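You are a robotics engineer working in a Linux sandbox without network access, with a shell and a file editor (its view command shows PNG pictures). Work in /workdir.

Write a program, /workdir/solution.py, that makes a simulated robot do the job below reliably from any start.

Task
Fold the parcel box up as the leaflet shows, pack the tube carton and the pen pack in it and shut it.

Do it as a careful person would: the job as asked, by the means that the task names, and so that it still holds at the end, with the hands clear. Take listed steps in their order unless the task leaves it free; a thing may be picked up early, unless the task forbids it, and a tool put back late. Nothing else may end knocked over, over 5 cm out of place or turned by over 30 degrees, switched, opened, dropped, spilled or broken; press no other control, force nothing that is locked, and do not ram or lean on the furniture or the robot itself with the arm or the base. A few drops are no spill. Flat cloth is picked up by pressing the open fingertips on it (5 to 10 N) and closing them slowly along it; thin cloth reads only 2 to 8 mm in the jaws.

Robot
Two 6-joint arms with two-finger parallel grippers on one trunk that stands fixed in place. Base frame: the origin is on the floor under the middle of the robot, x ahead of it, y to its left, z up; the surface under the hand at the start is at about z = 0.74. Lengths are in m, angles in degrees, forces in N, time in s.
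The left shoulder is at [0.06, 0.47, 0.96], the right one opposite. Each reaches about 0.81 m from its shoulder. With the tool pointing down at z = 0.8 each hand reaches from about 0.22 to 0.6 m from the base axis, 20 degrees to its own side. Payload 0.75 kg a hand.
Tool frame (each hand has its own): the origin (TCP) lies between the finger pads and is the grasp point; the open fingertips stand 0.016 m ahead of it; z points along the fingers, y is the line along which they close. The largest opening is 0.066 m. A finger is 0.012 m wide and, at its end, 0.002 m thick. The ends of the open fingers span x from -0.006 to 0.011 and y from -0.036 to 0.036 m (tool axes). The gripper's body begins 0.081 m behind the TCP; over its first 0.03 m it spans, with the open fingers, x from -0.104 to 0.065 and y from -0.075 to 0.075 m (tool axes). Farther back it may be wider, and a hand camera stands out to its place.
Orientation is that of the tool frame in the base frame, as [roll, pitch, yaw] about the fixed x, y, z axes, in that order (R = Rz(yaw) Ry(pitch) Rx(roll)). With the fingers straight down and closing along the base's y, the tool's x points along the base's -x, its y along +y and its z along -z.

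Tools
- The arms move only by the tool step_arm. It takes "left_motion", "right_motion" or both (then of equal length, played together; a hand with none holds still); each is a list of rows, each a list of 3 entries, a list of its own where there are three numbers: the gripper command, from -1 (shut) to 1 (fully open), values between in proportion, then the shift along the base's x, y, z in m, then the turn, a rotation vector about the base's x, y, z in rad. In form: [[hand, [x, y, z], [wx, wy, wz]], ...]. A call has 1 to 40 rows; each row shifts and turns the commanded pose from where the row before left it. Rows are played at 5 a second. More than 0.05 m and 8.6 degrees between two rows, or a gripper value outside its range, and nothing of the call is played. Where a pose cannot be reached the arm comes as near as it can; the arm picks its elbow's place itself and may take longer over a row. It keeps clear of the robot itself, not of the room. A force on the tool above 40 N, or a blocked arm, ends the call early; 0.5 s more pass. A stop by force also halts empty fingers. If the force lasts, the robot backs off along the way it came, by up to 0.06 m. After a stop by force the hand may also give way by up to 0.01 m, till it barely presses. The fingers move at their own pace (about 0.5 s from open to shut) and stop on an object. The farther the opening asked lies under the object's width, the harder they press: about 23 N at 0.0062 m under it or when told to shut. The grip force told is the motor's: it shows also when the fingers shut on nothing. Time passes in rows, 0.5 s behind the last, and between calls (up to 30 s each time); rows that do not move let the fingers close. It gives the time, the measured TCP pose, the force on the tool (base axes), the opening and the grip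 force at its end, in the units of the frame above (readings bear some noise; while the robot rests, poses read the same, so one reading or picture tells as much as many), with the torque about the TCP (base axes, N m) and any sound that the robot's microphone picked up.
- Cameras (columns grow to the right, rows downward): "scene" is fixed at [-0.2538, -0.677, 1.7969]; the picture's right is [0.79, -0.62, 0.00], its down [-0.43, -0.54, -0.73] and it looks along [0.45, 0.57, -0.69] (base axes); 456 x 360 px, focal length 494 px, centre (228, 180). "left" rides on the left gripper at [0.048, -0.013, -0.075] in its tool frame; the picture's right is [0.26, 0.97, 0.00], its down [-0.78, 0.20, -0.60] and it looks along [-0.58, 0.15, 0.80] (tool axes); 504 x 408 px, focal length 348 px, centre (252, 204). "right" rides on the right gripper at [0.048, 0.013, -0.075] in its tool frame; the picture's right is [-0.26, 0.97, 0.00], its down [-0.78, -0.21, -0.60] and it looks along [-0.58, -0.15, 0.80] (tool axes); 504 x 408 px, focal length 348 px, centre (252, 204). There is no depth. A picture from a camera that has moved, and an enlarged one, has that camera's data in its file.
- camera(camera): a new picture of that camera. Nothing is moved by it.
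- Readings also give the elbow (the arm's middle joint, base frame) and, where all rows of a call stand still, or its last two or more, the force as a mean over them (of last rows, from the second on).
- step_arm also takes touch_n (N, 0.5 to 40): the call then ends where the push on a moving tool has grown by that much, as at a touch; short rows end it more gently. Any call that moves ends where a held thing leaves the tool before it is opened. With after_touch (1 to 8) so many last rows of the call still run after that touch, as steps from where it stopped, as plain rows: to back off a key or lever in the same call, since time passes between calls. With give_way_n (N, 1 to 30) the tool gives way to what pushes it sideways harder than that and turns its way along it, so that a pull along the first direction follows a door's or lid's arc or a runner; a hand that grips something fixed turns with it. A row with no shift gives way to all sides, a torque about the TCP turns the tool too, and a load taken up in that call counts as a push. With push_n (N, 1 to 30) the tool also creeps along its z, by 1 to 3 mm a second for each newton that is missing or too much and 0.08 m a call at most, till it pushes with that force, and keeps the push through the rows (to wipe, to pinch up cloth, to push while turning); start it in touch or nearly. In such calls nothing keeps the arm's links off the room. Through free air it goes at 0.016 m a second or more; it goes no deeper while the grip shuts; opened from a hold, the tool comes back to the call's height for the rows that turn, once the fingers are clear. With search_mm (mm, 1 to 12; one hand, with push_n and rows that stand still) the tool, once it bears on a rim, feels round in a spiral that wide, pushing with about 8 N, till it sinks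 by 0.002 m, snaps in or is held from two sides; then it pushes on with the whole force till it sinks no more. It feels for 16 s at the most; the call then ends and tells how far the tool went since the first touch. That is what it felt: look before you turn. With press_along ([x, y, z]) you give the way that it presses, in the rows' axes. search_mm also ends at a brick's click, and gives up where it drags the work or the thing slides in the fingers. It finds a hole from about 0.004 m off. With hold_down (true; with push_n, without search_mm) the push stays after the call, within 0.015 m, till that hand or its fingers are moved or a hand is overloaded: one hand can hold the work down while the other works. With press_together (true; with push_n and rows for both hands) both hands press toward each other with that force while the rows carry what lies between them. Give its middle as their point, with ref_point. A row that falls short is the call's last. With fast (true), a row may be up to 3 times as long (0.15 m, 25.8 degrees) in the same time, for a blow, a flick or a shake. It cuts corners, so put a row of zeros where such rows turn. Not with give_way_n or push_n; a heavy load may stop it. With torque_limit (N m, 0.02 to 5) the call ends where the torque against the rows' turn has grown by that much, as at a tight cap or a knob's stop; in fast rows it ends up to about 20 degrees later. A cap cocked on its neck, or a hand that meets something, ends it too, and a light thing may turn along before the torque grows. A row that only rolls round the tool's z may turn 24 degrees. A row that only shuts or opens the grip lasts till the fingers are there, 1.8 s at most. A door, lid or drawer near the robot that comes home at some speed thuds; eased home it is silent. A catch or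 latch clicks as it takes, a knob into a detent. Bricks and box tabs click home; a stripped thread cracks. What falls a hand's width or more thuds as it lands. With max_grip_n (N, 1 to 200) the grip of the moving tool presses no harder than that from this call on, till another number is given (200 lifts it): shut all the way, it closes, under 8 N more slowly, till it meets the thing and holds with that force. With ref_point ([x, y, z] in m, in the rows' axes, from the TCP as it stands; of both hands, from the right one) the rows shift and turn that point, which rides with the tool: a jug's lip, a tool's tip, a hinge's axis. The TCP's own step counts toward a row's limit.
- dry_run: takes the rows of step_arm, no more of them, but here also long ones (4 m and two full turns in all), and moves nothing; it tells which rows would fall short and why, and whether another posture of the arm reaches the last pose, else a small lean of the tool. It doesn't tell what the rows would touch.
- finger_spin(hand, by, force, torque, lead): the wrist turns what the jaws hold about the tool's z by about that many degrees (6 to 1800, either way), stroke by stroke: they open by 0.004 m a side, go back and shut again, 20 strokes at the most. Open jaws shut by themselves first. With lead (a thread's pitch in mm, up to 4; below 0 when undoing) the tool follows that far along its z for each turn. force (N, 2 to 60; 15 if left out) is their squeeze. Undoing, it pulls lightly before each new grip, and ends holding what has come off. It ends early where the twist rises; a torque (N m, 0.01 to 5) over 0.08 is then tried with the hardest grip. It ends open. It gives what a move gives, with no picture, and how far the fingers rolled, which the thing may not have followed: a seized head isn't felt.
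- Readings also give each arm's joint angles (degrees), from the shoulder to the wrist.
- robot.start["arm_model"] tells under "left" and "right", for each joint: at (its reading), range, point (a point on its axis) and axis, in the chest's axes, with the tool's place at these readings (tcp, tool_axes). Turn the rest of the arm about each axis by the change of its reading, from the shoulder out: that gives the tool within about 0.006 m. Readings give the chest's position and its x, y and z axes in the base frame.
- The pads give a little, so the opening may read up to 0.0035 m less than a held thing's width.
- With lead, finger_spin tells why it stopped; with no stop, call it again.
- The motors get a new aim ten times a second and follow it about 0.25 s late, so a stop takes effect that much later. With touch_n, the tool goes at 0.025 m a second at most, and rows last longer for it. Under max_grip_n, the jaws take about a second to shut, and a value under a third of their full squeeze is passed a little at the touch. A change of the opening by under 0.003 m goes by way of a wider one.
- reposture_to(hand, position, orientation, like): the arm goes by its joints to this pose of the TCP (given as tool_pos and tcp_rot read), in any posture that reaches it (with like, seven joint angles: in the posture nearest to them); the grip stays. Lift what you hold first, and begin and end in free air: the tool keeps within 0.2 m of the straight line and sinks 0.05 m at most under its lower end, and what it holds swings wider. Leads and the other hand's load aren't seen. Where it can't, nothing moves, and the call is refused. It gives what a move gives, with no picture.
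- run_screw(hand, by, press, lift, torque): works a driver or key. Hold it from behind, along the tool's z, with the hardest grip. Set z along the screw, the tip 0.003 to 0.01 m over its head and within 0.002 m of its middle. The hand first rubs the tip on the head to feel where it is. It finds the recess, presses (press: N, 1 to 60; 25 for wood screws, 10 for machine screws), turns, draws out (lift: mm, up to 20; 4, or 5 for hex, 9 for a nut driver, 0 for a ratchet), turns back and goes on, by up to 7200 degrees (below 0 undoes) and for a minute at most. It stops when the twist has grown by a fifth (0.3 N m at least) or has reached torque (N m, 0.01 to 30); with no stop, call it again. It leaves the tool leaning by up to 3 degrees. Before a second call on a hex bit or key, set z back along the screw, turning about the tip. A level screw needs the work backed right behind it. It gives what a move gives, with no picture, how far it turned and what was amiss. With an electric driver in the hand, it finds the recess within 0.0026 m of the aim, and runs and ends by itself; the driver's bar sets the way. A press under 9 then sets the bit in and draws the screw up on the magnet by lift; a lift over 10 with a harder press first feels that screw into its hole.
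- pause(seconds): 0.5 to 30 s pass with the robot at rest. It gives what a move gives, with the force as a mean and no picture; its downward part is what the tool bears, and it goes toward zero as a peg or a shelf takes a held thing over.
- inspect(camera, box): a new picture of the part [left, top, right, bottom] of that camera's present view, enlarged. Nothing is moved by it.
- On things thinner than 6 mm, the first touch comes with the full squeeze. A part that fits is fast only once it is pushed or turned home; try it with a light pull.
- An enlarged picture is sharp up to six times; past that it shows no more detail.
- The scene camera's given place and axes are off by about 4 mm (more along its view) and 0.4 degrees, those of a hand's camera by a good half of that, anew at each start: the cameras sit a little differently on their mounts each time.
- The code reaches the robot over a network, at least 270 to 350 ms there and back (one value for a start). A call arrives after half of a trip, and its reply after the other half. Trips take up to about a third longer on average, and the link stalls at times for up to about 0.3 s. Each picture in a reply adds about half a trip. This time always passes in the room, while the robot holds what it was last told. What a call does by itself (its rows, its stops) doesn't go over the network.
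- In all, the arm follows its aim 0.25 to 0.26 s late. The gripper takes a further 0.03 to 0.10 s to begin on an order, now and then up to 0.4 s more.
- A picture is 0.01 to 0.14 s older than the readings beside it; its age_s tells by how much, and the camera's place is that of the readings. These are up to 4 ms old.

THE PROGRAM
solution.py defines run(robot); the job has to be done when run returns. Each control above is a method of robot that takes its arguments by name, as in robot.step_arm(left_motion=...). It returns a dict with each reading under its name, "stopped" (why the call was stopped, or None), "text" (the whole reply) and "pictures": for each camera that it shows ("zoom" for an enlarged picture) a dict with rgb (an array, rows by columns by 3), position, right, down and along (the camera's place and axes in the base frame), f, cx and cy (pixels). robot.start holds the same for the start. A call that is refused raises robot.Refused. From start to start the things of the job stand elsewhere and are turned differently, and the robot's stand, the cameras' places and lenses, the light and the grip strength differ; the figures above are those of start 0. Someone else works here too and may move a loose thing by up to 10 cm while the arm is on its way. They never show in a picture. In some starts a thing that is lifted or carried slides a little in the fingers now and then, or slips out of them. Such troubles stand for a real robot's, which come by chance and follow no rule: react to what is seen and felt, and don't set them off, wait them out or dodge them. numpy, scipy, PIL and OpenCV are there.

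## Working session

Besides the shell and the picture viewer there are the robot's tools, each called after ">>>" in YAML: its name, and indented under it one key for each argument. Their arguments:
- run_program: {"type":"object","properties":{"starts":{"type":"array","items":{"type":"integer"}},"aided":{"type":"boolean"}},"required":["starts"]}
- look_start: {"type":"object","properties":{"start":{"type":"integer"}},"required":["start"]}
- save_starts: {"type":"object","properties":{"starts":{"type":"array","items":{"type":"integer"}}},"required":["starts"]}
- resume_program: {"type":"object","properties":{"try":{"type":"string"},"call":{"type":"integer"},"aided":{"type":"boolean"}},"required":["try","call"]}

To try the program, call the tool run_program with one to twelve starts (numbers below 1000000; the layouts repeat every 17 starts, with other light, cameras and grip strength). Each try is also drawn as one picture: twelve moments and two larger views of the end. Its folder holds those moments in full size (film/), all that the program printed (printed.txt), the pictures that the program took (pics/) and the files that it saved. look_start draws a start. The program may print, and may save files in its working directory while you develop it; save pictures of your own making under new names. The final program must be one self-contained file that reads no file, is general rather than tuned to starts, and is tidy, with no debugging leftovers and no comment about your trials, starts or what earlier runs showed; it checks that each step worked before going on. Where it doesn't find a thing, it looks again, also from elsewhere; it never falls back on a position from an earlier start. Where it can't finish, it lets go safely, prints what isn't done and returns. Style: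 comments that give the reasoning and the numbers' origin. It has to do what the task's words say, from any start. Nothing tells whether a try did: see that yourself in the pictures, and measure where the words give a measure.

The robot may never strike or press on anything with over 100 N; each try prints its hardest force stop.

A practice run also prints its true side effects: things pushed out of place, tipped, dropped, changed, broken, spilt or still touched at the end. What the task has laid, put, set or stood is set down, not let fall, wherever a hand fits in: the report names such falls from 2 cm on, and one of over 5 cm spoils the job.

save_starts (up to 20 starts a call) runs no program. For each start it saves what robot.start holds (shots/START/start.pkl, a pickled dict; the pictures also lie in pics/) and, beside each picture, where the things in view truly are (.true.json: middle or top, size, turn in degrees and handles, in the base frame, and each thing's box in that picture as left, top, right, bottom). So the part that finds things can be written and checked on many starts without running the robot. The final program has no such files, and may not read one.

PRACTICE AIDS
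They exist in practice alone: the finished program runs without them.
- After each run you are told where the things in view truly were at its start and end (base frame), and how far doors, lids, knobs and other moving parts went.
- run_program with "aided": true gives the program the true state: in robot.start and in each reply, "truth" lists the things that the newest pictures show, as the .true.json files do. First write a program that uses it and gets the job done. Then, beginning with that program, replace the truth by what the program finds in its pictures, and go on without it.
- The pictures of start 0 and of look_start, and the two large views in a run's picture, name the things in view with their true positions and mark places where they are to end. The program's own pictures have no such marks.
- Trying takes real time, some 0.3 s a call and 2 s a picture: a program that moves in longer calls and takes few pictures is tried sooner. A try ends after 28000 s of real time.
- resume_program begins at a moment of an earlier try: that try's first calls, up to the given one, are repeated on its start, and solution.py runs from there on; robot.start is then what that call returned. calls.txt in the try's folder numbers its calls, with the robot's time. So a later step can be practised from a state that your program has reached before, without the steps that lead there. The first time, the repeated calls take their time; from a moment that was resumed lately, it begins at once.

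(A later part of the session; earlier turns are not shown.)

```bash
cd /workdir; cat src/job.py src/dev.py src/x1.py; ls dev; cat dev/t.py dev/l2.py dev/l1.py dev/lk.py dev/l3.py
```

```text
# ---------------------------------------------------------------------------
# The job
# ---------------------------------------------------------------------------

GRASP = 0.005       # height of the fingertips above a pack's underside
ASIDE = 0.385       # the blank and the low leaning hands need the table up to this |y|


class Job(Folder):
    def __init__(self, rig):
        super().__init__(rig, None)
        self.eyes, self.packs = Eyes(rig), packs()

    def look(self, tag, *arms, **doubts):
        raise NotImplementedError

    def seek(self, pack):
        """Look for a pack that is not where it was."""
        for x, y in (0.3, 0.4), (0.3, 0.16), (0.42, 0.45), (0.42, 0.25):
            if pack.find(self.eyes.survey(x, y), (0.42, 0), (0.24, 0.62)):
                return
        raise Trouble(f"the {pack.name} is not in sight")

    def pick(self, pack):
        """Grip a pack across its width, after a last look at it from close by. Gives the arm."""
        rig = self.rig
        for _ in range(5):
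            arm = rig.arms["left" if pack.centre[1] > 0 else "right"]

            def over(height, back=0.0):
                along = np.array([math.cos(pack.yaw), math.sin(pack.yaw), 0])
                along *= np.sign(along[:2] @ (SHOULDER[arm.name][:2] - pack.centre))
                return Way(np.r_[pack.centre, TABLE + height] + back * along, tool_axes(-UP, along), WIDEST)

            rig.travel({arm: over(0.085, 0.03)}, 0.1, within=0.004)
            expected, yaw = pack.centre, pack.yaw
            if not pack.find(self.eyes.views(arm), expected, (0.04, 0.04)):
                self.seek(pack)
                continue
            print("pick", pack.name, round(pack.score, 2), (pack.centre - expected) * 1e3)
            if np.linalg.norm(pack.centre - expected) > 0.02 or math.cos(pack.yaw - yaw) < cos(15):
                continue
            rig.travel({arm: over(0.032)}, 0.032)
            rig.move({arm: [over(GRASP), Way(opening=0, rows=1), Way(rows=4)]}, 0.007)
            if abs(arm.width - pack.size[1]) < 0.005:
                return arm
            rig.move({arm: [Way(opening=WIDEST, rows=1), Way(rows=3), over(0.05)]}, 0.01)
        raise Trouble(f"the {pack.name} could not be gripped")

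    def carry(self, arm, pack, point, R, height, spare):
        """Set the held pack down at `point`, opening the jaws by `spare`. False if it slipped out."""
        rig = self.rig
        rig.travel({arm: Way(np.r_[point[:2], TABLE + min(height, 0.062)], R)}, height, within=0.002)
        held = arm.width > pack.size[1] - 0.006
        print("carry", pack.name, arm.width, rig.reply["text"][-100:])
        if held:
            rig.move({arm: [Way(point + GRASP * UP), Way(rows=1), Way(opening=min(pack.size[1] + spare, WIDEST), rows=1), Way(rows=3)]}, 0.007)
            pack.centre, pack.yaw = point[:2], math.atan2(R[1, 0], R[0, 0])
        rig.move({arm: Way(np.r_[point[:2], TABLE + 0.075])}, 0.012)
        return held

    def set_aside(self, pack):
        """Lay a pack out of the way of the folding, if it is not."""
        for _ in range(4):
            half = pack.size[:2] @ np.abs([math.sin(pack.yaw), math.cos(pack.yaw)]) / 2
            if abs(pack.centre[1]) - half > ASIDE - 0.005:
                return
            arm = self.pick(pack)
            place = np.array([0.39, math.copysign(ASIDE + pack.size[1] / 2 + 0.005, pack.centre[1]), TABLE])
            if not self.carry(arm, pack, place, DOWN, 0.02, 0.02):
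                self.seek(pack)
        raise Trouble(f"the {pack.name} could not be laid aside")

    def pack(self, pack):
        """Lay a pack across the box: at the back if the lid's hand brings it, else at the front."""
        box = self.box
        for _ in range(4):
            arm = self.pick(pack)
            half, from_front = 500 * pack.size[1], arm is self.hand(1)
            place = box.at(0, 46.5 - half if from_front else half - 61, CARD)
            height = 0.07 if from_front else 0.195
            placed = self.carry(arm, pack, place, box.hand(0, 0, (-1, 0)), height, 0.005)
            self.rig.travel({arm: Way(PARK[arm.name], DOWN)}, 0.2, within=1)
            if placed:
                return
            self.seek(pack)
        raise Trouble(f"the {pack.name} could not be packed")

    def bring(self, x, y):
        """Drag the open blank till it lies square to the robot at (x, y), y mirrored if need be."""
        goal = np.array([x, y * self.box.flip, math.pi / 2 * self.box.flip])
        for _ in range(3):
            if (np.abs(self.box.place - goal) < [0.012, 0.02, 0.08]).all():
                return
            self.drag(*goal)
            self.look("dragged")

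    def prepare(self):
        self.box, views = self.eyes.start_up()
        xs = np.arange(0.12, 0.36, 0.0025)
        self.edge = xs[lines_across(views, xs, np.arange(-0.45, 0.45, 0.005)).argmax()]
        print("edge", self.edge, self.box.place)
        for pack in self.packs:
            if not pack.find(views, (0.42, 0), (0.24, 0.62)):
                self.seek(pack)

    def steps(self):
        yield self.prepare
        yield lambda: (self.park(*self.rig.arms.values()), [self.set_aside(pack) for pack in self.packs])
        yield lambda: self.look("flat")
        yield lambda: self.bring(max(0.405, self.edge + 0.13), 0.04)
        yield lambda: (self.fold_side(-1), self.look("near side"))
        yield lambda: self.bring(max(0.36, self.edge + 0.07), 0.035)
        yield lambda: (self.fold_side(1), self.look("far side"))
        yield lambda: (self.fold_ears(1), self.look("front ears"))
        yield lambda: (self.fold_ears(-1), self.look("back ears"))
        yield lambda: (self.bend_front(), self.look("propped", self.hand(-1)))
        yield lambda: (self.curl_front(), self.hold(self.hand(-1), 0, -15), self.look("hook", self.hand(1)))
        yield lambda: (self.lift_hook(), self.lock_front(), self.look("locked"))
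        flip = self.box.flip
        yield lambda: (self.slide(0.40, 0.16 * flip, math.pi / 2 * flip), self.bend_back(), self.look("back bent"))
        yield lambda: (self.fold_tuck("near wing", -1), self.look("near wing"))
        yield lambda: (self.fold_tuck("far wing", 1), self.look("far wing"))
        yield lambda: (self.fold_tuck("flap", 0), self.look("flap"))
        yield lambda: (self.slide(0.39, 0.04 * flip, math.pi / 2 * flip), self.let_go(), self.look("slid"))
        yield lambda: (self.raise_back(), self.look("back up"))
        yield lambda: [self.pack(pack) for pack in sorted(self.packs, key=lambda pack: pack.centre[1] * flip)]
        yield lambda: self.look("packed")
        yield lambda: (self.shut(), self.look("shut"))

    def let_go(self):
        self.rig.move({self.hand(1): [Way(opening=0.04, rows=1), Way(rows=2), Way(self.box.at(0, 78, 75))]}, 0.012)
import pickle,builtins,traceback
NOTES=[]
def print(*a): NOTES.append(' '.join(map(str,a)))
np.set_printoptions(precision=1,suppress=True,linewidth=200)
HIDE=set(); LOG=[]; KNOWN={}
SH_={'near side':'NS','far side':'FS','near front ear':'NFE','far front ear':'FFE','near back ear':'NBE','far back ear':'FBE','front':'FW','top':'WT','inner':'IW','back':'BW','lid':'LID','near wing':'NW','far wing':'FaW','flap':'FL'}
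def truth_box(reply,box=None):
    T={t['name']:t for t in reply.get('truth') or []}
    if 'parcel box' in T:
        t=T['parcel box']; place=[*t['centre'][:2],math.radians(t['yaw']-90)]
        if box is None: box=Box(*place)
        box.place=np.array(place)
    far,near=('left','right') if box.flip>0 else ('right','left')
    M={'front wall':'front','wall top':'top','inner wall':'inner','back wall':'back','lid':'lid','lid flap':'flap'}
    for a,b in((far,'far'),(near,'near')): M.update({a+' side':b+' side',a+' front ear':b+' front ear',a+' back ear':b+' back ear',a+' lid wing':b+' wing'})
    for k,n in M.items():
        if 'parcel box '+k in T: box.angle[n]=T['parcel box '+k]['now']
    return box
def state(box): return ' '.join(f"{SH_[n]}={a:.0f}" for n,a in box.angle.items() if not abs(a)<=1.5 and SH_[n] not in HIDE)+f" @{box.place[0]:.3f},{box.place[1]:.3f},{math.degrees(box.place[2]):.0f}"
class Spy:
    def __init__(s,robot): s.robot=robot; s.start=robot.start; s.Refused=robot.Refused; s.last=robot.start; s.n=0; s.tag=''; s.rig=None
    def __getattr__(s,k):
        f=getattr(s.robot,k)
        def g(**kw):
            r=f(**kw); s.n+=1
            if 'time' in r and 'left_tool_pos' in r: s.last=r
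            e=dict(call=k,n=s.n,tag=s.tag,read={a:b for a,b in s.last.items() if a not in('pictures','truth')},truth=r.get('truth'),text=r['text'][:600])
            if getattr(s,'rig',None): e['cmd']={a.name:(a.sent_p.copy(),a.sent_R.copy(),a.drag.copy(),a.push.copy()) for a in s.rig.arms.values()}
            if k in('camera','inspect'): e.update(cam=kw['camera'],pic=list(r['pictures'].values())[0])
            if 'click' in r['text'] or 'thud' in r['text'] or 'crack' in r['text']:
                i=max(r['text'].find(w) for w in('click','thud','crack')); print('SOUND',s.n,r['text'][max(0,i-40):i+40].replace('\n',' '))
            if r.get('stopped'): print('STOPPED',s.n,r['stopped'][:90])
            for t in r.get('truth') or []: KNOWN[t['name']]=t
            LOG.append(e); return r
        return g
def save(): pickle.dump(LOG,open('log.pkl','wb')); open('notes.txt','w').write('\n'.join(NOTES)+'\n')
def snap(job,tag='',w=130):
    p=job.rig.robot.start['pictures'].get('scene') if job.rig.robot.start.get('pictures') else None
    if p is None or p['f']>900: p=getattr(job,'scene0',None) or job.rig.picture('scene')
    job.scene0=p
    d=job.box.at(0,-30,40)-np.array(p['position']); z=d@p['along']; u=p['cx']+p['f']*(d@p['right'])/z; v=p['cy']+p['f']*(d@p['down'])/z
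    job.rig.robot.tag=tag; job.rig.picture('scene',[u-w/2,v-w*.395,u+w/2,v+w*.395])
def tell(job,tag,*arms):
    if getattr(job,'quiet',0): return
    b=job.box.copy(); b.angle={n:(np.nan if a>1.5 else 0) for n,a in b.angle.items()}; b=truth_box(job.rig.reply,b)
    print(job.rig.robot.n,tag,state(b),*[f"{a.name[0]} {b.local(a.tip())} F{a.force@b.axes} w{a.width*1e3:.1f}" for a in arms])

class DevJob(Job):
    shift=None
    def tell(s,tag,*a): tell(s,tag,*a)
    def snap(s,tag): pass
    def stations(s,arms,k):
        b=s.box; plans={}
        for a in arms:
            end=1 if a is s.hand(1) else -1
            if k==0: w=s.eyes.vantage(a,b.at(0,(50 if end>0 else -130),20),(0,15),(0,1),.35)
            else: w=s.eyes.vantage(a,b.at(-10,(60 if end>0 else -170),20),(0,25),(-1,0),.35)
            plans[a]=w
        return plans
    def look(s,tag,*arms):
        rig=s.rig; V=[]; rig.robot.tag=tag; arms=arms or list(rig.arms.values())
        for k in (0,1) if len(arms)==2 and tag not in('dragged','flat') else (0,):
            rig.travel(s.stations(arms,k),.2 if s.box.angle["back"]>20 else .11,within=1)
            V+=s.eyes.views(*rig.arms.values())
        rig.picture('scene'); rig.pause(.5); rig.robot.tag=''
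        t=truth_box({'truth':list(KNOWN.values())},s.box.copy())
        if s.shift is None: s.shift=s.box.place-t.place; s.shift[2]=0
        t.place=t.place+s.shift; t.place[2]=(t.place[2]+np.pi)%(2*np.pi)-np.pi
        LOG.append(dict(call='look',tag=tag,truth=None,guess=(s.box.place.copy(),dict(s.box.angle)),true=(t.place.copy(),dict(t.angle)),cal={n:(a.offsets,a.mount,a.grey) for n,a in rig.arms.items()}))
        f=s.eyes.fit_box(V,t,{n:2 for n,a in t.angle.items() if abs(a)>1},(.001,.001,.006))
        print(f"== {rig.robot.n} t={rig.reply['time']:.0f} {tag}",state(t),'drift',(t.place-s.box.place)*[1e3,1e3,57.3],'fit',f.x[:3]*[1e3,1e3,57.3],f.matched,round(f.share,2))
        s.box.place=f.box.place; s.box.angle.update(t.angle)
def run(robot):
    spy=Spy(robot); rig=Rig(spy); spy.rig=rig; J=DevJob(rig)
    try:
        for step in J.steps(): step()
    except Exception: print(traceback.format_exc())
    finally: save(); builtins.print(NOTES[-1][-200:])
c1.py
c2.py
c3.py
col.py
design.py
e1.py
e10.py
e11.py
e12.py
e2.py
e3.py
e4.py
e5.py
e6.py
e7.py
e8.py
e9.py
ed.py
f1.py
fr.py
i1.py
i2.py
kin.py
kin2.py
l1.py
l2.py
l3.py
lg.py
lib0.py
lib1.py
lk.py
mont.py
mot.py
off.py
rect.py
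rp.py
t.py
top.py
vis.py
x1.py
z.py
import sys; sys.path.insert(0,'/workdir/dev')
from off import *
import pickle
G=load(['core','box','sight','calib','fold','job','dev','x1']); G['print']=lambda *a:None
st=pickle.load(open('/workdir/shots/1/start.pkl','rb'))
Job=G['DevJob']; G['Mk']=lambda rig,box:Job(rig)
for x,y,h,edge in eval(sys.argv[1]):
    holder={}
    def Mk(rig,box): j=Job(rig); j.box=box; return j
    G['Mk']=Mk; J=make(G,x,y,np.float64(h),cls='Mk'); rig=J.rig; J.edge=edge; show=J.tell; J.tell=lambda *a:None
    for n,a in rig.arms.items():
        r=G['Arm'](n,st); a.camera_p,a.camera_R=r.camera_p,r.camera_R
    rig.reply={'text':'click'}; J.eyes.views=lambda *a:None
    def look(tag,*arms):
        show(tag+'<')
        for k in (0,1) if not arms else (0,): rig.travel(J.stations(arms or list(rig.arms.values()),k),.2 if J.box.angle["back"]>20 else .11)
        if len(sys.argv)>2: show('   look')
    J.look=look
    for p,c,yw in zip(J.packs,((.35,.33),(.44,-.35)),(-1.1,.8)):
        p.centre=np.array(c); p.yaw=yw; p.score=1; p.find=lambda *a:True
    def pick(pack,old=J.pick):
        mv=rig.move
        def m(plans,*a):
            mv(plans,*a)
            for arm in plans:
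                if arm.opening==0: arm.width=pack.size[1]
        rig.move=m; return old(pack)
    J.pick=pick
    print(x,y,h,edge)
    for step in list(J.steps())[1:]:
        try: step()
        except G['Trouble'] as e: print('TROUBLE',e)
from l1 import *
P={'near side':['near side','near front ear','near back ear'],'far side':['far side','far front ear'],'front ears':['near front ear','far front ear'],'back ears':['near back ear','far back ear'],'hook':['top'],'locked':['front'],'back bent':['back'],'near wing':['near wing'],'far wing':['far wing'],'flap':['flap'],'back up':['back','lid'],'shut':['back','lid']}
for k in eval(sys.argv[1]):
    rig=mkrig(G,k); print('start',k)
    for e in looks(64,k):
        if e['tag'] in('propped','flat','dragged'): continue
        t=bx(e['true']); g=bx(e['guess']); ps=P.get(e['tag'],[]); out=[]
        if e['tag'] in('near side','far side'): g.angle[e['tag']]=86; g.angle[ps[1]]=-5
        for idx in (0,1),None:
            t0=time.time(); f=G['Eyes'].fit_box(None,views(rig,e,idx),g,ps,(.006,.006,.035))
            out.append(f"{(f.box.place-t.place)*[1e3,1e3,57.3]} {[round(f.box.angle[p]) for p in ps]} ±{f.doubt[3:]} {f.matched} {f.share:.2f} {time.time()-t0:.1f}s")
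        print(f"{e['tag']:11s}",[round(t.angle[p]) for p in ps],' | '.join(out))
from lk import *
G=load(['core','box','sight','calib']); np.set_printoptions(precision=1,suppress=True,linewidth=200)
def views(rig,e,idx=None):
    for n,a in rig.arms.items(): a.offsets,a.mount,a.grey=e['cal'][n]
    return [view_of(G,rig,p) for i,p in enumerate(e['pics']) if idx is None or i in idx]
def bx(t): b=G['Box'](*t[0]); b.angle.update(t[1]); return b
if __name__=='__main__':
    ims=[]
    for k,tag in((1,'back ears'),(10,'locked'),(13,'shut'),(16,'packed')):
        rig=mkrig(G,k); e=[e for e in looks(64,k) if e['tag']==tag][0]
        for v in views(rig,e,(0,1)):
            ims+=[overlay(G,v,G['Body'].of(bx(e['true']))),np.repeat(((v.vote+1)*127).astype(np.uint8)[...,None],3,2)]
    mont(ims,'/workdir/m.png',4,.8)
import sys; sys.path.insert(0,'/workdir/dev')
from rp import *
def looks(run,k):
    L=getlog(run,k); out=[]; pics=[]
    for e in L:
        if e['call']=='camera' and e['cam']!='scene' and e['tag']: pics.append(e)
        if e['call']=='look': e['pics']=pics; pics=[]; out.append(e)
    return out
if __name__=='__main__':
    K=looks(int(sys.argv[1]),int(sys.argv[2])); tags=sys.argv[3].split(',')
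    P=[p for e in K if e['tag'] in tags for p in e['pics']]
    mont([p['pic']['rgb'] for p in P],'/workdir/m.png',4,float(sys.argv[4]) if len(sys.argv)>4 else .8,[p['tag']+' '+p['cam'] for p in P])
from l1 import *
for k in (1,4,10,13,15,16):
    L=getlog(64,k); rig=mkrig(G,k); e=looks(64,k)[0]
    for n,a in rig.arms.items(): a.offsets,a.mount,a.grey=e['cal'][n]
    V=[view_of(G,rig,p) for p in L if 'pic' in p and p['cam']!='scene'][:4]
    xs=np.arange(0.15,0.34,0.005); s=G['lines_across'](V,xs,np.arange(-0.45, 0.45, 0.005))
    print(k,' '.join(f"{x*100:.1f}:{v:.2f}" for x,v in zip(xs,s) if v>.08))
```

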